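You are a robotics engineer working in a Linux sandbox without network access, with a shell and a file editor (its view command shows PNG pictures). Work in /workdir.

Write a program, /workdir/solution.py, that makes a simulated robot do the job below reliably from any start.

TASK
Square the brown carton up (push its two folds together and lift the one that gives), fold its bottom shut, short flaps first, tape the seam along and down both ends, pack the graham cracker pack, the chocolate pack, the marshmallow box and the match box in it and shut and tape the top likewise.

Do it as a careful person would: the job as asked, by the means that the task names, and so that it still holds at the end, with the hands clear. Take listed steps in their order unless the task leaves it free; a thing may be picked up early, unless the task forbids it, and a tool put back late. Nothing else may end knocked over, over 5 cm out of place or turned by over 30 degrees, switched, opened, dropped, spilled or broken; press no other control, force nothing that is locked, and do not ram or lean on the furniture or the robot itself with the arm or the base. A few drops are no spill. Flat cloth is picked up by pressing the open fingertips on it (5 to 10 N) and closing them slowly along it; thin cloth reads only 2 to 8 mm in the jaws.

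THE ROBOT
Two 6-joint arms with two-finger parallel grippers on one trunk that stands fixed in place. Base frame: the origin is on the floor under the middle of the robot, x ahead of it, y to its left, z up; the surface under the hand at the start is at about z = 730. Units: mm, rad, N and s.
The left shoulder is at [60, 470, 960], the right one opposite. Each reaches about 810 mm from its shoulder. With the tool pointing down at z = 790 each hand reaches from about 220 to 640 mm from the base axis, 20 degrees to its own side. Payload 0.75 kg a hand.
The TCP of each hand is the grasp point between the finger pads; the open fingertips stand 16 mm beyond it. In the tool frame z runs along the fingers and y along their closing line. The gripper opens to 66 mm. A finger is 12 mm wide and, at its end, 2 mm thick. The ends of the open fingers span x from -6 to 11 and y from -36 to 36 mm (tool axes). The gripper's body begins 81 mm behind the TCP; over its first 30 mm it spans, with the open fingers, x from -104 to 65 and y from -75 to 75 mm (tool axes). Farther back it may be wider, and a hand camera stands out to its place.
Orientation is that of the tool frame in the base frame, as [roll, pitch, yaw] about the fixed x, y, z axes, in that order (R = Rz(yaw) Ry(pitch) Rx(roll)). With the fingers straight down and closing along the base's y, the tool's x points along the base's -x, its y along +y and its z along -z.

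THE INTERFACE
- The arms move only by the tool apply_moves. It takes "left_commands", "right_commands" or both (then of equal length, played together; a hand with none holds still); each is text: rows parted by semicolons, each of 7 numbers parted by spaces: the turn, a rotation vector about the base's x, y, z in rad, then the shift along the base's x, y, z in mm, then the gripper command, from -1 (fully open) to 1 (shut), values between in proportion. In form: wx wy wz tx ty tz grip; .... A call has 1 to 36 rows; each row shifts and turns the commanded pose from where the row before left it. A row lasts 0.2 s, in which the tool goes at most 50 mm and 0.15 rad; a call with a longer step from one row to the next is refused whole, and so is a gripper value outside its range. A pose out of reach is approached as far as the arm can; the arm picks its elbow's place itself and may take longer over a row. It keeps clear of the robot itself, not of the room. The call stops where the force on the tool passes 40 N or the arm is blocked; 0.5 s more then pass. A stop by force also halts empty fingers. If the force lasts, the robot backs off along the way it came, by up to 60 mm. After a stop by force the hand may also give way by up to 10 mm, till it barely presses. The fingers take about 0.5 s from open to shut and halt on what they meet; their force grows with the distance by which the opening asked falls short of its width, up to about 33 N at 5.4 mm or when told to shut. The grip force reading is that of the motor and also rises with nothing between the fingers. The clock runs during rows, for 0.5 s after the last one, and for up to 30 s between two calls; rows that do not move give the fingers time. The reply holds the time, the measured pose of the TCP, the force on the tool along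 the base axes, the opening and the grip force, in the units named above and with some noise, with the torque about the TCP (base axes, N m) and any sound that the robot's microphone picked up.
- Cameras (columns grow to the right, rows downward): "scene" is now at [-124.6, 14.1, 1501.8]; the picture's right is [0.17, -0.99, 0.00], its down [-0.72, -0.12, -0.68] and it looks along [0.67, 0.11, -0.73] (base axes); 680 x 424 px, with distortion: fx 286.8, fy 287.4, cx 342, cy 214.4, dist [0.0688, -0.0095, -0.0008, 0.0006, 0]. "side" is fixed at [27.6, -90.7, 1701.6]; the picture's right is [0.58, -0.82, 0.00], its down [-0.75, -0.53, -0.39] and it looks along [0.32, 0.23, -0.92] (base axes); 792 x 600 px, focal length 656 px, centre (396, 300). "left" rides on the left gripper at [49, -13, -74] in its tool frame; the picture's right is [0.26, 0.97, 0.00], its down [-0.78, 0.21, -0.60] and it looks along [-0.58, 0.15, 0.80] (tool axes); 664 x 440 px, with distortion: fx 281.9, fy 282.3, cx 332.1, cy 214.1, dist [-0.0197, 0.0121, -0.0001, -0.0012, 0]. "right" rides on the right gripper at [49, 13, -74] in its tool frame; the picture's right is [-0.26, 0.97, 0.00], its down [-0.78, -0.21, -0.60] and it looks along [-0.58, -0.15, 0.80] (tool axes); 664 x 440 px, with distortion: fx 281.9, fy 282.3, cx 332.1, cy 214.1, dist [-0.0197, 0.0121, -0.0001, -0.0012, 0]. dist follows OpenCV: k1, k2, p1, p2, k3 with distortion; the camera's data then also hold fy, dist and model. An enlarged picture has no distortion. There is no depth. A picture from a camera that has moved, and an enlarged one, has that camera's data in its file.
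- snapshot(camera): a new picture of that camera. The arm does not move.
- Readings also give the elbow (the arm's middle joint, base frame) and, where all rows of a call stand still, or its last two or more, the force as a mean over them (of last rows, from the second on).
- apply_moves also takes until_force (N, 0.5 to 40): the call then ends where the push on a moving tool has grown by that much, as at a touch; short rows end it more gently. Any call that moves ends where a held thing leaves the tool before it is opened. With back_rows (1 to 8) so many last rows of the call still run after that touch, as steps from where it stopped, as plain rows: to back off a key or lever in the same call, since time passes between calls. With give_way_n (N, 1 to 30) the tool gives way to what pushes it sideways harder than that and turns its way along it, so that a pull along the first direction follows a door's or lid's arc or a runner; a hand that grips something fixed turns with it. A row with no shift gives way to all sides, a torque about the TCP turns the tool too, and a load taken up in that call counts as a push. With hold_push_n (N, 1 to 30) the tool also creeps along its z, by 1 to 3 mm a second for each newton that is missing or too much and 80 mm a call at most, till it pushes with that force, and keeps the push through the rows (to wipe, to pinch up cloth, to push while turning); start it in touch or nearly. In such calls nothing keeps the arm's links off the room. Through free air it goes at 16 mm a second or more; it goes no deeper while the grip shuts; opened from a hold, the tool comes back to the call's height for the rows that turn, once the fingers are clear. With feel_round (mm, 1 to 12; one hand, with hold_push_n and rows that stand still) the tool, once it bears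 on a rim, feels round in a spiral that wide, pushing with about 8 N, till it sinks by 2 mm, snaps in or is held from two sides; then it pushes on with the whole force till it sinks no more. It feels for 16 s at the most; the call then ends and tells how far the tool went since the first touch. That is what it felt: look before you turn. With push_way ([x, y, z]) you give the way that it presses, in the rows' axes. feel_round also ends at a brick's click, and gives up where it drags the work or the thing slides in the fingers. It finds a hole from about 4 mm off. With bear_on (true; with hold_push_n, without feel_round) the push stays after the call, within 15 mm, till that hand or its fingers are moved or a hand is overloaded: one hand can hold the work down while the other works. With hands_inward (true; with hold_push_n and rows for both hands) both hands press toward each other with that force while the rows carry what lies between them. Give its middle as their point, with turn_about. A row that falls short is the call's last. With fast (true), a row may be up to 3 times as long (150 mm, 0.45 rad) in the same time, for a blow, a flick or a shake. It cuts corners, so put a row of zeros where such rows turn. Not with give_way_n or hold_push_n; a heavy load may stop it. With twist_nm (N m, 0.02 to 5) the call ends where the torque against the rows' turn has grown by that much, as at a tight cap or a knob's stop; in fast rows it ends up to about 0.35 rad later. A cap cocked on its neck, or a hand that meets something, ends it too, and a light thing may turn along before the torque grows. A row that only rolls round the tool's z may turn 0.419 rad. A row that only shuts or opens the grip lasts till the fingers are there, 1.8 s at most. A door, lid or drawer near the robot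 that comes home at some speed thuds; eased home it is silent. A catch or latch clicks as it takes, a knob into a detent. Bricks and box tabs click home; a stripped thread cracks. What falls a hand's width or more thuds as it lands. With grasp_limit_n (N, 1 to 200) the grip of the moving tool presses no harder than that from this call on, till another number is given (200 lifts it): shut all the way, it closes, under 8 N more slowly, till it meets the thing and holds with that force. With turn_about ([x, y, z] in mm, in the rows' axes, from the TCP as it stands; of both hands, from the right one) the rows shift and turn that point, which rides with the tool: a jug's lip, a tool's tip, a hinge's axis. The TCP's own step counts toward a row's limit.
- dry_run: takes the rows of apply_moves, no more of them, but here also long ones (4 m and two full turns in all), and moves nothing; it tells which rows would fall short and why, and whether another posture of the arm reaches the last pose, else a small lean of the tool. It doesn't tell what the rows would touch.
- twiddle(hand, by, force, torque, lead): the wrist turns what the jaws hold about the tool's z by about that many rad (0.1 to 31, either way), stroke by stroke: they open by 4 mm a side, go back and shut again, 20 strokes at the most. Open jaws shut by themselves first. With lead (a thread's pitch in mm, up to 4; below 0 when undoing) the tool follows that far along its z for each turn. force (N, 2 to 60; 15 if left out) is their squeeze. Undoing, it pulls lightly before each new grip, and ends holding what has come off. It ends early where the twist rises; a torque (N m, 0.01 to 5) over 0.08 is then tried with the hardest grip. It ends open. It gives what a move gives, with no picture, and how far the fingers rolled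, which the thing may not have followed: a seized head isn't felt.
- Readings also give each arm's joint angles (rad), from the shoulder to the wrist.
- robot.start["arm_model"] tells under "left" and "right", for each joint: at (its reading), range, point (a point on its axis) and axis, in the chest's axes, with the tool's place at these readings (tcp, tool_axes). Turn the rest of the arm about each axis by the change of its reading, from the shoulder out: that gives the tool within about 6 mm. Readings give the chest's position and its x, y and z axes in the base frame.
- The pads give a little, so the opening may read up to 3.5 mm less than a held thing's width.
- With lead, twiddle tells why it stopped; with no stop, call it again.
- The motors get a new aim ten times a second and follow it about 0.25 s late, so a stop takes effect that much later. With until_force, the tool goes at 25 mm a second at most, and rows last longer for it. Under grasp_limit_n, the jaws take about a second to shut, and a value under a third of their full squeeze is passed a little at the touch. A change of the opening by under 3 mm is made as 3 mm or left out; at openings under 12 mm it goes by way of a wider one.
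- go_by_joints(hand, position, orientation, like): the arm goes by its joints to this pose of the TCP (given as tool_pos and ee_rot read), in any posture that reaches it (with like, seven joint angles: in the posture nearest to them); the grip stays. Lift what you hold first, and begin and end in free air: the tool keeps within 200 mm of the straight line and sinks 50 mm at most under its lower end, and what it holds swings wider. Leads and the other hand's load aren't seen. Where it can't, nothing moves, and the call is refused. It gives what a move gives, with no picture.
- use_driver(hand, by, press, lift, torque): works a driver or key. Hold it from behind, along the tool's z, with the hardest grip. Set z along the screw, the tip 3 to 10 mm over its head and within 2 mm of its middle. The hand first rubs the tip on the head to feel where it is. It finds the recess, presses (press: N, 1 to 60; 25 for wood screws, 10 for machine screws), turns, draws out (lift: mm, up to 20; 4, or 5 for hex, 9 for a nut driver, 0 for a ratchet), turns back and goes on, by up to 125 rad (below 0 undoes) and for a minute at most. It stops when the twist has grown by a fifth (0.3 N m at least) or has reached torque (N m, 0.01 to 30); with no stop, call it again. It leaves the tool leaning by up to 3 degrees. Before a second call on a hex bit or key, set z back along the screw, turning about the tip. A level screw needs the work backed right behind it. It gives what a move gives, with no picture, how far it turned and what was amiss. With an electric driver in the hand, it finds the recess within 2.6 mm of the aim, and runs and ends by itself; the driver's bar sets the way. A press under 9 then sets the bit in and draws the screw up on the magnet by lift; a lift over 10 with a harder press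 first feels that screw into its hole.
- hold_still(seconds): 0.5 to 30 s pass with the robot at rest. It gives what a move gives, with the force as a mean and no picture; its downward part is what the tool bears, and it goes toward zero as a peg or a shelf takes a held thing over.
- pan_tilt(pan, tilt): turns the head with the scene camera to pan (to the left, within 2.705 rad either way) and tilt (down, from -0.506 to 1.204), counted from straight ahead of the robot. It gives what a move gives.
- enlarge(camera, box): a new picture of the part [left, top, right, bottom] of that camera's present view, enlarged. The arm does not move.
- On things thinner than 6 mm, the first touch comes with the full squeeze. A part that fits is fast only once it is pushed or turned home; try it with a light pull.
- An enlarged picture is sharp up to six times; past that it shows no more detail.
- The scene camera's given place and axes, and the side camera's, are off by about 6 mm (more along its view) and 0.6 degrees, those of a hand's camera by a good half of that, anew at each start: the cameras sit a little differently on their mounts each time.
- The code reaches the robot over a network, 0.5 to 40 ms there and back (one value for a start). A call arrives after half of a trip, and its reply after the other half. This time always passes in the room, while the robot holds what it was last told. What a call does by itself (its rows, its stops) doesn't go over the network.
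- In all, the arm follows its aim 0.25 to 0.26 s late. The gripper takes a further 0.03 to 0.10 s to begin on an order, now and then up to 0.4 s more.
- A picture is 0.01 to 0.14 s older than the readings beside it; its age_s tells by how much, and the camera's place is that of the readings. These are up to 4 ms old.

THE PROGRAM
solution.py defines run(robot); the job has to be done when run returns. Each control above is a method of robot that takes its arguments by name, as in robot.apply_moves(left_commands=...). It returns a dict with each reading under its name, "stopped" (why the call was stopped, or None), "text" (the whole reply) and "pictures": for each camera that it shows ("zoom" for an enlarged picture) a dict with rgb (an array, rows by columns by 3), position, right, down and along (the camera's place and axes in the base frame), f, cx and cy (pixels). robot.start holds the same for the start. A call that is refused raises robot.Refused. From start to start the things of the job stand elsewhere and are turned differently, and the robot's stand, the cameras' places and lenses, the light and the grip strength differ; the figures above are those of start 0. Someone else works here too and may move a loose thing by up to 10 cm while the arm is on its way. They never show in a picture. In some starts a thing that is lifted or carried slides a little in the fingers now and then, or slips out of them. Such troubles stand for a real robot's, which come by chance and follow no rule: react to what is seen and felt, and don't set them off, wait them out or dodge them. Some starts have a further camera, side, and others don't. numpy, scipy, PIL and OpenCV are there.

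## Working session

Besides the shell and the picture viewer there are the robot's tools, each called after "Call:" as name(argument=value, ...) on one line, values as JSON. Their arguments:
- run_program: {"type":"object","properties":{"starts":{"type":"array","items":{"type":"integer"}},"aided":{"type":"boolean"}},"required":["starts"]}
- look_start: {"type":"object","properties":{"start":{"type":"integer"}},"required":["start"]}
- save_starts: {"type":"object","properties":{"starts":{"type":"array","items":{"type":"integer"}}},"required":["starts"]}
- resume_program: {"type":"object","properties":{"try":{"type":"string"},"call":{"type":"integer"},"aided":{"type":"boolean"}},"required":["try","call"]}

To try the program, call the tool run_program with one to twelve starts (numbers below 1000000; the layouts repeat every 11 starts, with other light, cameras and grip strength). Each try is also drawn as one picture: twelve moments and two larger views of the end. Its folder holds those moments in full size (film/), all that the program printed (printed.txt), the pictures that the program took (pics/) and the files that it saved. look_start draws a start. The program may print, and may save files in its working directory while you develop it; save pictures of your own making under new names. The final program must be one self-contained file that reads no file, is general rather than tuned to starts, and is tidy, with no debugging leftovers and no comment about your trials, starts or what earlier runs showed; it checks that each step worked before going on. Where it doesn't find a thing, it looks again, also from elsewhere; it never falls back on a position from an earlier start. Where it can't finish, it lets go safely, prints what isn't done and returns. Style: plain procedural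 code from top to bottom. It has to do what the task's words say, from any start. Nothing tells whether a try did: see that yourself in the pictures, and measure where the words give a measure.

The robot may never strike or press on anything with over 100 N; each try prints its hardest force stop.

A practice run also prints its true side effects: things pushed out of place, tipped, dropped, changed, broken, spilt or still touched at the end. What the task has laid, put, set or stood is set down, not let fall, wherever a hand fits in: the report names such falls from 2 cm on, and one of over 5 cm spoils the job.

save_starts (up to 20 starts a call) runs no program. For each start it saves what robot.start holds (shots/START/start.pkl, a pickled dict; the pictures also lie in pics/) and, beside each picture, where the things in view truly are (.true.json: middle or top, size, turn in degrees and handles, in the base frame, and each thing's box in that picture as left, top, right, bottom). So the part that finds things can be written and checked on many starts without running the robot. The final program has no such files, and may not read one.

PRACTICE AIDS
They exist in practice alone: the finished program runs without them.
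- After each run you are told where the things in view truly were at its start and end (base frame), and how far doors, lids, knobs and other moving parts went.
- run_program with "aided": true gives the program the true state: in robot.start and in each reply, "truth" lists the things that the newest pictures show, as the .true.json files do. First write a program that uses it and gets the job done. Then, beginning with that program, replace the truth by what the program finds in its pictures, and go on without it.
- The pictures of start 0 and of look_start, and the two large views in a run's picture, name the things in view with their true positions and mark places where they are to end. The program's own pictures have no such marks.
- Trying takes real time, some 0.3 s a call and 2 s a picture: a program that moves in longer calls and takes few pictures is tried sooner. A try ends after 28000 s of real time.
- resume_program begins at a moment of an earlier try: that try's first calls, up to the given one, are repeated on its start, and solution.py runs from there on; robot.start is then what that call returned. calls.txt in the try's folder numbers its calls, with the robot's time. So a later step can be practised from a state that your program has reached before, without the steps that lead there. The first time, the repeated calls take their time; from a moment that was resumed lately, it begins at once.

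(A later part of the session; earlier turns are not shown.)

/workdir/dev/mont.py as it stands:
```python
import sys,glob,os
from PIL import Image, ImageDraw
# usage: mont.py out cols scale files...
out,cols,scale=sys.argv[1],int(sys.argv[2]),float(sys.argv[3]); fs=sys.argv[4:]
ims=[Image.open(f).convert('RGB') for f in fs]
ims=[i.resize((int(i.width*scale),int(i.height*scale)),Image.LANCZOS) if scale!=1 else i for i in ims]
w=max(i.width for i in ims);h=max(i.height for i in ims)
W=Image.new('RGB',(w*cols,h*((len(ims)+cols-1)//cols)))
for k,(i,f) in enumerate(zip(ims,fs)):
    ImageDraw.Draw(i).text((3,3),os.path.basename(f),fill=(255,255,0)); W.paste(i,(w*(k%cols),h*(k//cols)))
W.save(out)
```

```bash
cd /workdir && ls dev runs | head -120
```

```text
dev:
core.py
dbg.py
e1.py
e10.py
e11.py
e12.py
e13.py
e14.py
e15.py
e16.py
e17.py
e18.py
e19.py
e2.py
e3.py
e4.py
e5.py
e6.py
e7.py
e8.py
e9.py
fit1.py
fit2.py
fold.py
geo.py
gn.py
kin.py
last.sh
lay.py
lib0.py
mk.sh
mock.py
mont.py
sq.py
two.py
up.py

runs:
002_start0
003_start0
004_start0
005_start0
006_start0
007_start0
008_start0
009_start0
010_start9
011_start9
012_start0
012_start5
012_start8
013_start10
014_start10
015_start10
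016_start10
017_start10
018_start10
019_start10
020_start10
021_start10
022_start10
023_start10
024_start10
025_start10
026_start10
027_start10
028_start10
029_start10
030_start10
031_start10
032_start10
033_start10
034_start10
035_start10
036_start10
037_start10
038_start10
039_start10
040_start10
041_start10
042_start10
043_start10
044_start10
045_start10
046_start10
047_start10
```

```bash
cd /workdir && cat dev/core.py && cat dev/dbg.py && cat dev/mk.sh dev/last.sh
```

```text
# ---------------------------------------------------------------- moving the arms

TABLE = 730.
TIP = 16.
DOWN = np.diag([-1., 1., -1.])
state = {}


class Trouble(Exception):
    """A step cannot be done."""


def frame(z, y):
    """Tool orientation with the fingers along z, closing as nearly along y as can be."""
    z = unit(z)
    y = unit(y - z * (y @ z))
    return np.column_stack([np.cross(y, z), y, z])


def leaning(toward, degrees):
    """Finger direction: down, with the tips ahead in a level direction."""
    return -Z * np.cos(np.radians(degrees)) + toward * np.sin(np.radians(degrees))


def tip_pose(hand):
    """Where the fingertips' end is read to be, and the tool's orientation."""
    reading = state['reading']
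    R = Rotation.from_euler('xyz', reading[hand + '_ee_rot']).as_matrix()
    return np.array(reading[hand + '_tool_pos']) + TIP * R[:, 2], R


def tip(hand):
    return tip_pose(hand)[0]


def force(hand):
    return np.array(state['reading'][hand + '_contact_force'])


def gap(hand):
    return state['reading'][hand + '_finger_gap']


def joints(hand):
    rough = np.array(state['reading'][hand + '_joint angles'])[[0, 1, 3, 4, 5, 6]] * JOINT_SIGN[hand]
    p, R = tip_pose(hand)
    fine = inverse(hand, p - TIP * R[:, 2], R, rough)
    return rough if fine is None or np.abs(fine - rough).max() > 0.05 else fine


def aim(hand):
    """The fingertip pose that the hand was last sent to."""
    p, R = forward(hand, state[hand]['q'])
    return p + TIP * R[:, 2], R


def with_play(hand):
    """The joint command that brings a joint to its aim against friction and sag."""
    arm = state[hand]
    q = arm['q']
    p, R = forward(hand, q)
    elbow = UPPER_ARM * np.sin(q[1] + ELBOW_LEAN) / 100
    load = np.linalg.norm((p - 100 * R[:, 2] - SHOULDER[hand])[:2]) / 100
    up = vec(3.5, 11.5 - 4.9 * elbow - 0.4 * load, -1.5, 4, 10, 4) / 1000
    down = vec(-3, -9.5 - 6.5 * elbow - 4 * load, -19, -4, 0, -4) / 1000
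    return np.clip(q + arm['trim'] + (up + down) / 2 + arm['way'] * (up - down) / 2, JOINT_LOW, JOINT_HIGH)


def next_rows(hands):
    """The rows that take the hands' commanded poses to their joint commands."""
    steps = {}
    for hand in hands:
        arm = state[hand]
        p, R = forward(hand, with_play(hand))
        steps[hand] = np.r_[rotvec(R @ arm['sent'][1].T), p - arm['sent'][0]]
        arm['sent'] = p, R
    count = 1 + int(max(max(np.linalg.norm(s[:3]) / 0.148, np.linalg.norm(s[3:]) / 49) for s in steps.values()))
    return {hand: [' '.join('%.5f' % v for v in np.r_[s / count, np.clip(1 - state[hand]['gap'] / 33, -1, 1)])] * count
            for hand, s in steps.items()}


def take_over(hand):
    """Give the hand a known commanded pose, where it has come to rest."""
    p, R = tip_pose(hand)
    p = p - TIP * R[:, 2] + 3 * Z
    try:
        state['reading'] = state['robot'].go_by_joints(hand=hand, position=list(p),
                                                       orientation=list(state['reading'][hand + '_ee_rot']))
    except state['robot'].Refused:
        pass
    state[hand].update(q=joints(hand), way=np.zeros(6), trim=np.zeros(6), sent=(p, R))


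def send(rows, **options):
    """Play rows for one or both hands; True unless the robot stopped them."""
    for first in range(0, len(next(iter(rows.values()))), 36):
        commands = {hand + '_commands': ';'.join(r[first:first + 36]) for hand, r in rows.items()}
        state['reading'] = state['robot'].apply_moves(**commands, **options)
        if state['reading']['stopped'] or 'out of reach' in state['reading']['text']:
            note(state['reading'])
            for hand in rows:
                take_over(hand)
            return False
    return True


def plan(paths, step, start=None):
    """Joint angles, row by row, along straight lines through fingertip poses; None if out of reach."""
    q = {hand: state[hand]['q'] if start is None else start[hand] for hand in paths}
    planned = {hand: [] for hand in paths}
    for k in range(max(len(path) for path in paths.values())):
        legs, count = {}, 1
        for hand, path in paths.items():
            p, R = forward(hand, q[hand])
            p = p + TIP * R[:, 2]
            goal, attitude = path[min(k, len(path) - 1)]
            legs[hand] = p, R, goal - p, rotvec(attitude @ R.T)
            count = max(count, np.linalg.norm(goal - p) / step, np.linalg.norm(legs[hand][3]) * 330 / step)
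        count = int(np.ceil(count - 1e-3))
        for hand, (p, R, shift, spin) in legs.items():
            for part in np.arange(1, count + 1) / count:
                attitude = Rotation.from_rotvec(spin * part).as_matrix() @ R
                reached = inverse(hand, p + shift * part - TIP * attitude[:, 2], attitude, q[hand])
                if reached is None or np.abs(reached - q[hand]).max() > 0.35:
                    return None
                q[hand] = reached
                planned[hand].append(reached)
    return planned


def play(planned, **options):
    rows = {hand: [] for hand in planned}
    for postures in zip(*planned.values()):
        for hand, q in zip(planned, postures):
            arm = state[hand]
            change = q - arm['q']
            arm['way'] = np.clip(arm['way'] + change / 0.001, -1, 1)
            arm['trim'] = arm['trim'] * np.exp(-np.abs(change).max() / 0.5)
            arm['q'] = q
        for hand, more in next_rows(planned).items():
            rows[hand] += more
    return send(rows, **options)


def move(left=None, right=None, step=30., **options):
    """Move one or both hands through fingertip poses (position, orientation), in step with each other."""
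    paths = {hand: path if isinstance(path, list) else [path]
             for hand, path in zip(HANDS, (left, right)) if path is not None}
    planned = plan(paths, step)
    if planned is None:
        raise Trouble('a pose is out of reach')
    return play(planned, **options)


def go(hand, path, step=30., **options):
    return move(**{hand: path}, step=step, **options)


def shift(hand, by, step=30.):
    p, R = aim(hand)
    return go(hand, (p + by, R), step)


def settle(*hands, within=1.0):
    """Trim the joint commands of free hands till the tips read where they were sent."""
    for _ in range(5):
        astray = [hand for hand in hands if np.linalg.norm(tip(hand) - aim(hand)[0]) > within]
        for hand in astray:
            arm = state[hand]
            error = np.clip(arm['q'] - joints(hand), -0.03, 0.03)
            off = np.abs(error) > vec(1, 1, 1.3, 3, 2.5, 8) * within / 1000
            onward = error * arm['way'] > 0
            arm['trim'] = arm['trim'] + off * error * np.where(onward, 0.9, 0.4)
            arm['way'] = np.where(off, np.sign(error), arm['way'])
        if not astray or not send(next_rows(astray)):
            return


def jaws(left=None, right=None, **options):
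    """Set the openings, in mm."""
    openings = {hand: opening for hand, opening in zip(HANDS, (left, right)) if opening is not None}
    for hand, opening in openings.items():
        state[hand]['gap'] = opening
    return send(next_rows(openings), **options)


def posture(hand, pose):
    """Joint angles for a fingertip pose, with the wrist bent its usual way; None if out of reach."""
    p, R = pose
    return inverse(hand, p - TIP * R[:, 2], R, None)


def swing(left=None, right=None):
    """Go through free air to fingertip poses, along straight lines in joint space."""
    goals = {hand: posture(hand, pose) for hand, pose in zip(HANDS, (left, right)) if pose is not None}
    if any(q is None for q in goals.values()):
        raise Trouble('a pose is out of reach')
    count = 1 + int(max(np.abs((q - state[hand]['q']) * vec(15, 15, 12, 8, 8, 8)).max() for hand, q in goals.items()))
    return play({hand: list(np.linspace(state[hand]['q'], q, count + 1)[1:]) for hand, q in goals.items()})


def begin(robot):
    state.update(robot=robot, reading=robot.start)
    for hand in HANDS:
        state[hand] = {'gap': 66. if gap(hand) > 63 else max(gap(hand) - 8, 0)}
        take_over(hand)


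# ---- dev only
import builtins, pickle, time
np.set_printoptions(precision=1, suppress=True, linewidth=200)
def log(*a):
    with open('log.txt','a') as f: builtins.print(*a,file=f)
def rep(h,tag=''):
    r=state['reading']; p,R=tip_pose(h); a,Ra=aim(h)
    log(f"{tag} {h[0]} tip{p} err{p-a} F{force(h)} gap{gap(h)}", r.get('stopped') or '')

def text():
    for l in state['reading'].get('text','').split('\n'):
        if l and not l.startswith(('t:','left','right','chest','head','stops so')): log('   TEXT',l[:200])
def qs(h): log('  q',h,np.round(joints(h),2).tolist())
def dsnap(c):
    r=state['robot'].snapshot(camera=c); state['last']=r; return r['pictures'][c]
def dproj(c,P):
    P=np.asarray(P,float)-c['position']; x=P@c['right']/(P@c['along']); y=P@c['down']/(P@c['along'])
    return np.stack([c['cx']+c['f']*x,c['cy']+c.get('fy',c['f'])*y],-1)
def truth(name):
    for t in state.get('last',state['robot'].start).get('truth',[]):
        if t['name']==name: return t
def brief(tag=''):
    o=[]
    for t in state['last'].get('truth',[]):
        n=t['name'].replace('brown carton','')
        if n=='': o.append(f"C{[int(v) for v in t['centre']]} yaw{t['yaw']:g} tilt{t['tilt']:g}")
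        elif 'now' in t and (abs(t['now'])>2 or 'wall' in n) and 'back wall' not in n and 'right wall' not in n: o.append(f"{''.join(w[0] for w in n.split())}={t['now']:.0f}")
        elif 'gun' in n and 'now' not in t: o.append(f"gun{[int(v) for v in t['centre']]} yaw{t['yaw']:g} tilt{t['tilt']:g}")
    log('   T',tag,' '.join(o))
def dlook(P=(400,-60,830),w=300,cam='scene',tag=''):
    if cam in HANDS or 'cam'+cam not in state: state['cam'+cam]=state['robot'].start['pictures'][cam] if cam in state['robot'].start.get('pictures',{}) and cam not in HANDS else dsnap(cam)
    c=state['cam'+cam]; u,v=dproj(c,P); H,W=c['rgb'].shape[:2]; h=w*H/W
    u=np.clip(u,w/2,W-w/2); v=np.clip(v,h/2,H-h/2)
    r=state['robot'].enlarge(camera=cam,box=[int(b) for b in (u-w/2,v-h/2,u+w/2,v+h/2)]); state['last']=r; brief(tag); return r['pictures']['zoom']
def near(h,p,z,y):
    best=None
    for s in (1,-1):
        R=frame(z,s*np.asarray(y)); q=posture(h,(p,R))
        if q is None: continue
        c=abs(q[5])
        if best is None or c<best[0]: best=(c,R)
    return best[1]

CAM_AT={'left':vec(49,-13,-74),'right':vec(49,13,-74)}
CAM_ALONG={'left':unit(vec(-.58,.15,.80)),'right':unit(vec(-.58,-.15,.80))}
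def peek(h,P,way,dist=220,w=300,tag='',step=30):
    """hand camera looks at P along way; picks the roll nearest in joint space"""
    way=unit(way); best=None; a=CAM_ALONG[h]; A=frame(a,Y)
    for roll in range(0,360,15):
        R=frame(way,Z if abs(way[2])<.9 else X)@turn(Z,roll)@A.T; p=P-dist*way-R@CAM_AT[h]
        if min((p+R@vec(x,y,z))[2] for x in(-104,65) for y in (-75,75) for z in(-81,-140))<790: continue
        q=inverse(h,p,R,None)
        if q is None: continue
        c=np.abs(q-state[h]['q']).sum()
        if best is None or c<best[0]: best=(c,q)
    if best is None: return log('peek out of reach',tag)
    p,R=forward(h,best[1]); swing(**{h:(p+TIP*R[:,2],R)}); return dlook(P,w,h,tag)

def MOCK(): return type(state['robot']).__name__=='Rb'
_send=send
def send(rows,**o):
    ok=_send(rows,**o); text()
    for h in rows:
        if np.linalg.norm(tip(h)-aim(h)[0])>25: log('   ASTRAY',h,tip(h),tip(h)-aim(h)[0])
    return ok

def note(r): log('   STOP',r['stopped'],[l[:160] for l in r['text'].split('\n') if 'reach' in l])
def peek2(h,P,way,dist=220,w=300,tag=''):
    state[h]['gap']=66; return peek(h,P,way,dist,w,tag)
#!/bin/bash
cd /workdir; cat dev/kin.py dev/core.py dev/dbg.py "$@" > solution.py; python3 -m py_compile solution.py
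#!/bin/bash
# usage: last.sh cols scale pattern ; env W N M R A(=first picture number)
cd /workdir; R=${R:-$(ls -d runs/* | sort | tail -1)}; echo $R
cat $R/log.txt 2>/dev/null | cut -c1-${W:-170} | tail -${N:-200}
F=$(ls $R/pics/*.png 2>/dev/null | grep -v /000_ | awk -F/ -v a=${A:-0} '{split($NF,x,"_"); if (x[1]+0>=a) print}' | grep -E "${3:-zoom}" | tail -${M:-24}); [ -n "$F" ] && python3 dev/mont.py pics/m.png ${1:-3} ${2:-0.7} $F; true
```

```bash
cd /workdir && cat dev/gn.py dev/e19.py
```

```text
def gun():
    return vec(474,-416,759),10
ROLLER=vec(141.5,-50.5,0); GRIP=vec(-54,-18,-19)
def gpose(roller,G): return roller+G@(GRIP-ROLLER),G@DOWN
def gatt(yaw,pitch,roll=90): return turn(Z,yaw)@turn(Y,pitch)@turn(X,roll)
def roller_now():
    p,R=tip_pose('right'); return p+R@DOWN@(ROLLER-GRIP)
def on_nose(xy,G):
    c=abs(G[2,2]); return gpose(vec(*xy[:2],TABLE+29*c+12*np.sqrt(1-c*c)),G)
def gun_in_tool():
    t=truth('red tape gun')
    if not t: return log('no gun')
    p,R=tip_pose('right'); G=R@DOWN
    c=G.T@(vec(*t['centre'])-p)+GRIP; s=f'gun centre off (gun axes) {c}'
    if 'handles' in t: s+=f" handle off {G.T@(vec(*t['handles'][0])-p)+GRIP-vec(-94,-18,0)}"
    log(s,'tilt',t['tilt'],'yaw',t['yaw'])
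def take_gun():
    swing(right=(vec(400,-400,950),DOWN))
    c,yaw=gun(); Rg=turn(Z,yaw); ro=c+Rg@ROLLER; P,R=gpose(ro,Rg)
    jaws(right=50)
    go('right',[(P+120*Z,R),(P+60*Z,R)]); go('right',(P,R),step=10); settle('right')
    jaws(right=0); rep('right')
    go('right',[on_nose(ro+t*vec(-20,40,0),gatt(yaw-(yaw+10)*t,40*t,90*t)) for t in np.linspace(0.1,1,10)],step=15); rep('right'); qs('right')
    dlook(ro+60*Z,170); gun_in_tool()
    return ro,yaw
from scipy.optimize import least_squares
def gun_true(G0):
    t=truth('red tape gun'); c=vec(*t['centre']); d=vec(*t['handles'][0])-c
    def res(v):
        G=Rotation.from_rotvec(v).as_matrix()@G0
        return np.r_[G@vec(-94,-18,0)-d,1.0*(np.degrees(np.arccos(G[2,2]))-t['tilt']),np.hypot(*G[:2,0])*(np.degrees(wrap(np.arctan2(G[1,0],G[0,0])-np.radians(t['yaw'])))),v*2]
    G=Rotation.from_rotvec(least_squares(res,np.zeros(3)).x).as_matrix()@G0
    return c+G@ROLLER,G
def calibrate():
    p,R=tip_pose('right')
    if MOCK(): state['inhand']=(DOWN@(ROLLER-GRIP),DOWN); return
    ro,G=gun_true(R@DOWN); state['inhand']=(R.T@(ro-p),R.T@G); log('inhand',state['inhand'][0]-DOWN@(ROLLER-GRIP),np.degrees(rotvec(DOWN@R.T@G)))
def gp(ro,G):
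    r,T=state['inhand']; R=G@T.T; return ro-R@r,R
def run(robot):
    begin(robot); B,s=vec(401,-80,730),turn(Z,-5)@X; w=np.cross(Z,s); W=B+117*s+184*Z
    def L(tag=''):
        dlook((500,-80,900),150,'side')
        if MOCK(): return
        ro,G=gun_true(tip_pose('right')[1]@DOWN); r=ro-W; log(tag,'roller %.0f %.0f %.0f'%(r@s,r@w,r[2]),'axis',100*G[:,2]@s//1,100*G[2,2]//1,'tq',state['reading']['right_ft_torque'][1],'Fz',force('right')[2],'gap',gap('right'))
    global brief; brief=lambda t='':0
    P=lambda out,dz,pitch: gp(W+out*s+dz*Z,gatt(-5,pitch))
    if MOCK(): swing(left=hold_pose(B,s,182,-45,0),right=gpose(W+30*s-45*Z,gatt(-5,90)))
    go('left',hold_pose(B,s,182,-45,-26),step=6); dsnap('scene'); calibrate()
    go('right',P(20,-42,97),step=8); settle('right',within=2); dsnap('scene'); calibrate(); go('right',P(20,-42,97),step=8); settle('right',within=2); L('free')
    for o in (0,-12,-24): go('right',P(o,-42,97),step=4); L('press')
    go('right',P(-24,-18,97),step=4); L('up')
    go('right',[P(-36,-18,97),P(-36,-5,97)],step=4); L('more')
    go('right',[P(20,-15,97),P(20,30,90),P(-35,30,80),P(-35,20,80)],step=8); settle('right',within=2); L('above')
    for z in (14,11,9,7,5,3,0,-3): go('right',P(-35,z,80),step=3); L('z%d'%z)
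    go('right',P(-65,-3,80),step=3); L('rolled')
```

```bash
cd /workdir && cat dev/kin.py dev/sq.py dev/up.py dev/fold.py
```

```text
import numpy as np
from scipy.spatial.transform import Rotation

HANDS = ('left', 'right')
X, Y, Z = np.eye(3)
SHOULDER = {'left': np.array([60., 470., 960.]), 'right': np.array([60., -470., 960.])}
JOINT_SIGN = {'left': np.array([-1, 1, 1, -1, 1, -1]), 'right': np.ones(6)}
JOINT_LOW = np.array([-3.03, -1.79, 0.06, -3.03, -1.81, -3.03])
JOINT_HIGH = np.array([3.03, 1.20, 3.08, 3.03, 2.17, 3.03])
UPPER_ARM, ELBOW_LEAN, FOREARM, WRIST = 305.85, 0.196, 300., 199.7
DECK_FRONT, DECK_TOP = 190., 836.
HAND_HULL = np.array([[0, 0, 16], [0, 75, -90], [0, -75, -90], [-104, 0, -100], [65, 0, -85],
                      [0, 35, -200], [0, -35, -200], [35, 0, -200], [-35, 0, -200]], float)
TOOL_IN_WRIST = np.array([[0., 0., 1.], [0., 1., 0.], [-1., 0., 0.]])


def vec(*a):
    return np.array(a, float)


def unit(v):
    return np.asarray(v, float) / np.linalg.norm(v)


def about(axis, angle):
    """Rotation by an angle in rad about a unit axis."""
    x, y, z = axis
    k = np.array([[0, -z, y], [z, 0, -x], [-y, x, 0]])
    return np.eye(3) + np.sin(angle) * k + (1 - np.cos(angle)) * k @ k


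def turn(axis, degrees):
    return about(axis, np.radians(degrees))


def rotvec(R):
    return Rotation.from_matrix(R).as_rotvec()


def wrap(a):
    return (a + np.pi) % (2 * np.pi) - np.pi


def forward(hand, q):
    upper = about(Z, q[0]) @ about(Y, q[1] + ELBOW_LEAN)
    fore = about(Z, q[0]) @ about(Y, q[1] + q[2] - np.pi / 2)
    R = fore @ about(X, q[3]) @ about(Y, q[4]) @ about(X, q[5]) @ TOOL_IN_WRIST
    return SHOULDER[hand] + UPPER_ARM * upper[:, 2] + FOREARM * fore[:, 0] + WRIST * R[:, 2], R


def inverse(hand, p, R, like):
    """Joint angles for a pose, in the posture nearest to `like`; None where there are none."""
    w = p - WRIST * R[:, 2] - SHOULDER[hand]
    d = np.linalg.norm(w)
    hull = p + HAND_HULL @ R.T
    if not 120 < d < UPPER_ARM + FOREARM - 3 or np.any((hull[:, 0] < DECK_FRONT) & (hull[:, 2] < DECK_TOP)):
        return None
    heading = np.arctan2(w[1], w[0])
    lean = np.arctan2(np.hypot(w[0], w[1]), w[2])
    at_shoulder = np.arccos((UPPER_ARM ** 2 + d * d - FOREARM ** 2) / (2 * UPPER_ARM * d))
    at_elbow = np.arccos((UPPER_ARM ** 2 + FOREARM ** 2 - d * d) / (2 * UPPER_ARM * FOREARM))
    q1 = lean - at_shoulder - ELBOW_LEAN
    q2 = np.pi - at_elbow + ELBOW_LEAN
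    M = (about(Z, heading) @ about(Y, q1 + q2 - np.pi / 2)).T @ R @ TOOL_IN_WRIST.T
    q4 = np.arccos(np.clip(M[0, 0], -1, 1))
    q3, q5 = np.arctan2(M[1, 0], -M[2, 0]), np.arctan2(M[0, 1], M[0, 2])
    q = vec(heading, q1, q2, q3, q4, q5)
    if like is not None:
        wrists = [like[3:] + wrap(wrist - like[3:]) for wrist in (q[3:], vec(q3 + np.pi, -q4, q5 + np.pi))]
        q[3:] = min(wrists, key=lambda wrist: np.abs(wrist - like[3:]).sum())
    return q if np.all(q > JOINT_LOW) and np.all(q < JOINT_HIGH) else None
def table_touch(*hands):
    todo=list(hands)
    for k in range(12):
        move(**{h:(aim(h)[0]-2*Z,aim(h)[1]) for h in todo})
        todo=[h for h in todo if tip(h)[2]-aim(h)[0][2]<4]
        if not todo: break
def edge_frame(d,lean):
    R=frame(leaning(d,lean),np.cross(Z,d))
    return R if R[:,0]@d>0 else R@np.diag([-1,-1,1])
def ang():
    dsnap('scene'); t=truth('brown carton left wall') or truth('brown carton right wall'); return t['now'] if t else 180-truth('brown carton back wall')['now']
def carton():
    t=truth('brown carton'); C=vec(*t['centre'][:2],TABLE); e=turn(Z,t['yaw'])@X; return C,e,np.cross(Z,e)
def drag(C,yaw,C2,yaw2):
    def poses(t,z):
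        c=C+(C2-C)*t; e=turn(Z,yaw+(yaw2-yaw)*t)@X
        return {'left':(c-70*e+z*Z,edge_frame(-Y,18)),'right':(c+215*e+z*Z,edge_frame(Y,18))}
    jaws(0,0); swing(**poses(0,140)); move(**poses(0,35),step=20); move(**poses(0,9),step=6)
    ts=np.linspace(0,1,5)[1:]
    move(**{h:[poses(t,9)[h] for t in ts] for h in HANDS},step=12); move(**poses(1,25),step=8); move(**poses(1,130)); dlook(tag='dragged')
def square():
    C,e,n=carton(); L=C-115*e; F=C+275*e
    RL=edge_frame(e,18); RR=near('right',F+30*Z,leaning(-e,25),e); oR=-33*RR[:,1]*np.sign(RR[:,1]@e)
    jaws(0,66)
    swing(left=(L-13*e+130*Z,RL),right=(F+oR+16*e+130*Z,RR)); move(left=(L-13*e+12*Z,RL),right=(F+oR+16*e+12*Z,RR)); settle(*HANDS)
    table_touch(*HANDS); zr=tip('right')[2]-oR[2]
    go('right',(F+oR+12*e+(zr-TABLE+10)*Z,RR),step=5); settle('right',within=0.6)
    for k in range(12):
        shift('right',-2.5*e)
        if (tip('right')-aim('right')[0])@e>3.5: break
    P0=tip('right'); log('contact',P0-oR,zr); H=P0-160*e-5.6*Z
    def arc(th,s): a=np.radians(th); return H+(160-s)*(np.cos(a)*e+np.sin(a)*Z)
    pl=aim('left')[0]
    move(left=[(pl+9*e,RL),(pl+16*e,RL)],right=[(arc(4,12),RR),(arc(8,22),RR)],step=3)
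    move(left=[(pl+15*e,RL),(pl+12*e,RL)],right=[(arc(14,20),RR),(arc(22,16),RR)],step=4); rep('right'); rep('left'); log(ang())
    RL2=edge_frame(e,26)
    move(left=(pl+3*Z+6*e,RL2),right=(arc(30,12),RR),step=10); rep('left')
    go('right',[(arc(th,s),RR) for th,s in ((40,11),(50,10),(60,9),(70,7),(77,6))],step=8); rep('right'); rep('left'); dlook(tag='77')
    pl,RL=aim('left'); go('left',[(pl-6*e+5*Z,RL),(pl+60*Z-25*e,RL)],step=6); go('left',(pl+230*Z-160*e,RL),step=25); dlook(tag='left away')
    go('right',[(arc(th,6),RR) for th in (85,95,105,113,121)],step=8); rep('right'); dlook(tag='121')
    p=arc(124,0); p[2]=H[2]+113-6; go('right',(p,RR),step=6); rep('right'); dlook(tag='135')
    shift('right',120*Z,25); dlook(tag='rest')
def hang(C,e,n,theta,goal=vec(375,-70,0),skew=45):
    a=np.radians(theta); g=vec(80*np.cos(a),-95,80*np.sin(a)+2)
    c0=C+80*np.cos(a)*e+(80*np.sin(a)+3)*Z; P0=c0+turn(Z,np.degrees(np.arctan2(e[1],e[0])))@g; hinge=P0+45*n
    yaw0=np.degrees(np.arctan2(e[1],e[0])); yaw1=-180-skew
    K=lambda yaw,pitch: turn(Z,yaw)@turn(X,-pitch)
    def at(t,yaw,pitch,clear,T):
        c=c0+(goal-c0)*t; p=np.radians(pitch); c[2]=TABLE+131*np.sin(p)+82*np.cos(p)+clear
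        return c+K(yaw,pitch)@g,K(yaw,pitch)@T
    def stages(T):
        out=[(P0,K(yaw0,25)@T),(hinge+K(yaw0,25)@vec(0,-45,0),K(yaw0,25)@T),at(0,yaw0,25,30,T)]
        for t in np.linspace(0,1,7)[1:]: out.append(at(t,yaw0+(-135-yaw0)*t*t,25+65*t,35,T))
        for t in np.linspace(0,1,7)[1:]: out.append(at(1,-135+(yaw1+135)*t,90,35-10*t,T))
        return out
    best=None
    for s in (1,-1):
        T=frame(Y,s*Z); st=stages(T); first=(P0-65*n+8*Z,st[0][1]); q=posture('right',first)
        pl=None if q is None else plan({'right':st},20,{'right':q})
        if pl and (best is None or np.abs(np.array(pl['right'])[:,5]).max()<best[0]): best=np.abs(np.array(pl['right'])[:,5]).max(),st,first,T
    _,st,first,T=best
    jaws(right=56); swing(right=(first[0]+120*Z-40*Y,first[1])); go('right',first); go('right',st[0],step=15); settle('right')
    state['right']['gap']=0; go('right',st[1],step=6); jaws(right=0); rep('right')
    go('right',st[2],step=12)
    go('right',st[3:],step=20); rep('right')
    go('right',at(1,yaw1,90,2,T),step=6); rep('right')
    jaws(right=40); shift('right',70*Z); shift('right',-150*Y+30*Z)
def box_now():
    dsnap('scene'); t=truth('brown carton inside')
    if MOCK(): return vec(375,-70,TABLE),turn(Z,-45)@X
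    s=turn(Z,t['yaw'])@X
    return vec(*t['top'][:2],TABLE),s*np.sign(s[0])
def push_frame(u,lean,cam_down=True):
    R=frame(leaning(u,lean),np.cross(Z,u))
    return R if (R[2,0]<0)==cam_down else R@np.diag([-1,-1,1])
def short_arc(B,s,hz,phi,r=55,off=0,lean=48):
    a=np.radians(phi); out={}
    for h,u in (('right',-s),('left',s)):
        d=np.sin(a)*u+np.cos(a)*Z; nrm=-np.cos(a)*u+np.sin(a)*Z; R=push_frame(u,lean)
        out[h]=(B-113*u+hz*Z+r*d+(2+off+5.5*abs(R[:,0]@nrm))*nrm,R)
    return out
def many(poses): return {h:[p[h] for p in poses] for h in HANDS}
def side_frame(toward,lean,cam_down=True):
    return push_frame(unit(toward),lean,cam_down)
def support(R,nrm): return 5.5*abs(R[:,0]@nrm)+2*abs(R[:,1]@nrm)
def long_arc(B,s,hz,phi,RR,r=62,off=0,along=(0,0)):
    w=np.cross(Z,s); a=np.radians(phi); out={}
    for (h,u),al in zip((('left',-w),('right',w)),along):
        d=np.sin(a)*u+np.cos(a)*Z; nrm=-np.cos(a)*u+np.sin(a)*Z; R=RR[h]
        out[h]=(B+al*s-81.5*u+hz*Z+r*d+(2+off+support(R,nrm))*nrm,R)
    return out
def yaw_box(B,s,B2,skew2,hz=182):
    y0=np.degrees(np.arctan2(s[1],s[0])); out=[]
    def at(t,dz):
        K=turn(Z,y0+(-skew2-y0)*t); return B+(B2-B)*t+K@vec(0,-81.5,hz+50+dz),K@DOWN
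    jaws(right=50); swing(right=at(0,90)); go('right',at(0,0),step=15); settle('right'); jaws(right=0)
    go('right',[at(0,25),at(.5,28),at(1,25)],step=15); go('right',at(1,0),step=6); rep('right'); jaws(right=40); shift('right',70*Z)
def fold_long(B,s,hz):
    w=np.cross(Z,s); L=lambda tag='': dlook((400,-70,900),240,tag=tag)
    RR={'left':side_frame(-w+0.3*s,48),'right':side_frame(w+0.3*s,48)}
    A=lambda *a,**k: long_arc(B,s,hz,*a,RR,**k)
    state['left']['gap']=state['right']['gap']=0
    swing(**{h:(p+70*Z,R) for h,(p,R) in A(0,off=18).items()}); move(**A(0,off=14)); settle(*HANDS)
    move(**many([A(0,off=-5)]+[A(ph,off=-6) for ph in (15,30,45,60,75,90)]),step=8); rep('left'); rep('right'); L()
    state['robot'].hold_still(seconds=10)
    move(**many([A(ph) for ph in (80,60,40)]),step=15); move(**{h:(aim(h)[0]+40*Z+60*sg*w,aim(h)[1]) for h,sg in zip(HANDS,(1,-1))}); L('held')
def hold_pose(B,s,hz,along,up,lean=50,skew=40):
    d=turn(Z,-skew)@s; R=push_frame(d,lean)
    return B+along*s+(hz+2+up+5.5*np.sin(np.radians(lean)))*Z,R
```

Call:
resume_program(try="045_start10", call=224, aided=true)

```text
start 10: the program ran to its end; ended at 383 s after 45 calls; force stops 0; side effects: campfire box back bottom is still touched; campfire gun is still touched; picture: runs/048_start10/film.png
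truly, at the start (base frame, mm): brown carton middle [460.0, 10.0, 732.0], turned -90.0 degrees; graham cracker pack middle [320.0, 268.0, 750.0], turned 77.0 degrees; brown carton inside top [415.0, 10.0, 813.0], turned -90.0 degrees; chocolate pack middle [426.0, 298.0, 743.0], turned 97.0 degrees; marshmallow box middle [516.0, 245.0, 751.0], turned -89.0 degrees; match box middle [670.0, 260.0, 743.0], turned 36.0 degrees; brown carton front bottom flap middle [369.0, 10.0, 732.0], turned to 0.0 degrees (shut 90.0, open 0.0); brown carton left bottom flap middle [373.0, 45.0, 738.0], turned to 0.0 degrees (shut 90.0, open 0.0); brown carton back bottom flap middle [369.0, -150.0, 741.0], turned to 0.0 degrees (shut 90.0, open 0.0); brown carton left wall middle [460.0, 45.0, 738.0], turned to 2.0 degrees (shut 90.0, open 0.0); brown carton back wall middle [460.0, -150.0, 741.0], turned to 178.0 degrees (shut 90.0, open 0.0); brown carton right bottom flap middle [373.0, -185.0, 735.0], turned to -0.0 degrees (shut 90.0, open 0.0); brown carton left top flap middle [547.0, 45.0, 738.0], turned to 0.0 degrees (shut 90.0, open 0.0); brown carton front top flap middle [551.0, 10.0, 732.0], turned to 0.0 degrees (shut 90.0, open 0.0); brown carton back top flap middle [551.0, -150.0, 741.0], turned to 0.0 degrees (shut 90.0, open 0.0)
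truly, at the end (base frame, mm): brown carton middle [409.0, 1.0, 861.0], turned 175.0 degrees; graham cracker pack middle [320.0, 268.0, 750.0], turned 77.0 degrees; brown carton inside top [401.0, -81.0, 906.0], turned 175.0 degrees; chocolate pack middle [426.0, 298.0, 743.0], turned 97.0 degrees; marshmallow box middle [516.0, 245.0, 751.0], turned -89.0 degrees; match box middle [670.0, 260.0, 743.0], turned 36.0 degrees; brown carton right bottom flap middle [324.0, -74.0, 908.0], turned to 90.1 degrees (shut 90.0, open 0.0); brown carton back bottom flap middle [395.0, -121.0, 912.0], turned to 90.3 degrees (shut 90.0, open 0.0); brown carton front bottom flap middle [405.0, -40.0, 912.0], turned to 90.0 degrees (shut 90.0, open 0.0); red tape gun middle [476.0, -88.0, 1075.0], turned 3.0 degrees; brown carton right wall middle [284.0, -70.0, 861.0], turned to 88.9 degrees (shut 90.0, open 0.0); brown carton back wall middle [391.0, -162.0, 861.0], turned to 91.1 degrees (shut 90.0, open 0.0); brown carton right top flap middle [284.0, -70.0, 774.0], turned to -0.0 degrees (shut 90.0, open 0.0); brown carton back top flap middle [391.0, -162.0, 770.0], turned to 0.1 degrees (shut 90.0, open 0.0); brown carton left wall middle [516.0, -91.0, 861.0], turned to 88.9 degrees (shut 90.0, open 0.0); brown carton front top flap middle [409.0, 0.0, 770.0], turned to 1.5 degrees (shut 90.0, open 0.0)
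truly, parts that move: brown carton front bottom flap turns from 90 (shut) to 0 (open) degrees: 0 at the start, 0 to 90.1 on the way, 90 at the end; brown carton left bottom flap turns from 90 (shut) to 0 (open) degrees: 0 at the start, 0 to 90.3 on the way, 90.3 at the end; brown carton back bottom flap turns from 90 (shut) to 0 (open) degrees: 0 at the start, 0 to 90.3 on the way, 90.3 at the end; brown carton left wall turns from 90 (shut) to 0 (open) degrees: 2 at the start, 2 to 88.9 on the way, 88.9 at the end; brown carton back wall turns from 90 (shut) to 0 (open) degrees: 178 at the start, 91.1 to 178 on the way, 91.1 at the end; brown carton right bottom flap turns from 90 (shut) to 0 (open) degrees: -0 at the start, -0 to 90.1 on the way, 90.1 at the end; brown carton left top flap turns from 90 (shut) to 0 (open) degrees: 0 at the start, 0 to 0 on the way, 0 at the end; brown carton front top flap turns from 90 (shut) to 0 (open) degrees: 0 at the start, 0 to 1.5 on the way, 1.5 at the end
```

```bash
cd /workdir && M=12 dev/last.sh 4 0.42
```

```text
runs/048_start10
   ASTRAY left [358.3 -83.7 920. ] [ 2.1 -7.7 27.8]
inhand [ -5.   -7.2 -12.4] [ 1.  -5.3 -0.5]
inhand [ -5.6  -7.4 -12. ] [ 1.1 -5.4 -0.7]
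free roller 19 1 -43 axis 1.0 -1.0 tq 0.08 Fz -4.7 gap 21.6
press roller 12 -5 -47 axis 3.0 -1.0 tq -0.52 Fz -5.7 gap 21.9
press roller 12 -6 -51 axis 6.0 -1.0 tq -0.57 Fz -5.0 gap 22.7
press roller 12 -5 -55 axis 3.0 -1.0 tq -0.65 Fz -4.3 gap 23.5
up roller 10 -2 -34 axis -1.0 -1.0 tq -0.53 Fz -7.8 gap 23.5
   TEXT heard: rip
more roller 11 -1 -24 axis -1.0 -2.0 tq -0.72 Fz -7.6 gap 24.0
   TEXT heard: snap, rip
above roller -34 2 16 axis 1.0 -2.0 tq 0.14 Fz -6.2 gap 21.9
z14 roller -36 2 13 axis 3.0 -2.0 tq 0.19 Fz 1.8 gap 21.9
z11 roller -36 1 12 axis 7.0 -2.0 tq 0.2 Fz 3.1 gap 21.9
z9 roller -34 1 12 axis 7.0 -2.0 tq 0.19 Fz 3.4 gap 21.9
z7 roller -34 4 12 axis -1.0 -4.0 tq 0.1 Fz 6.4 gap 21.9
z5 roller -34 4 12 axis -1.0 -4.0 tq 0.11 Fz 5.9 gap 21.6
z3 roller -34 3 12 axis 3.0 -4.0 tq 0.14 Fz 6.4 gap 21.9
z0 roller -35 3 12 axis 3.0 -4.0 tq 0.16 Fz 7.9 gap 21.9
z-3 roller -35 3 12 axis -1.0 -4.0 tq 0.17 Fz 10.6 gap 21.9
   TEXT heard: rip, rip
rolled roller -61 0 12 axis 4.0 -2.0 tq -0.18 Fz 4.8 gap 21.6
```

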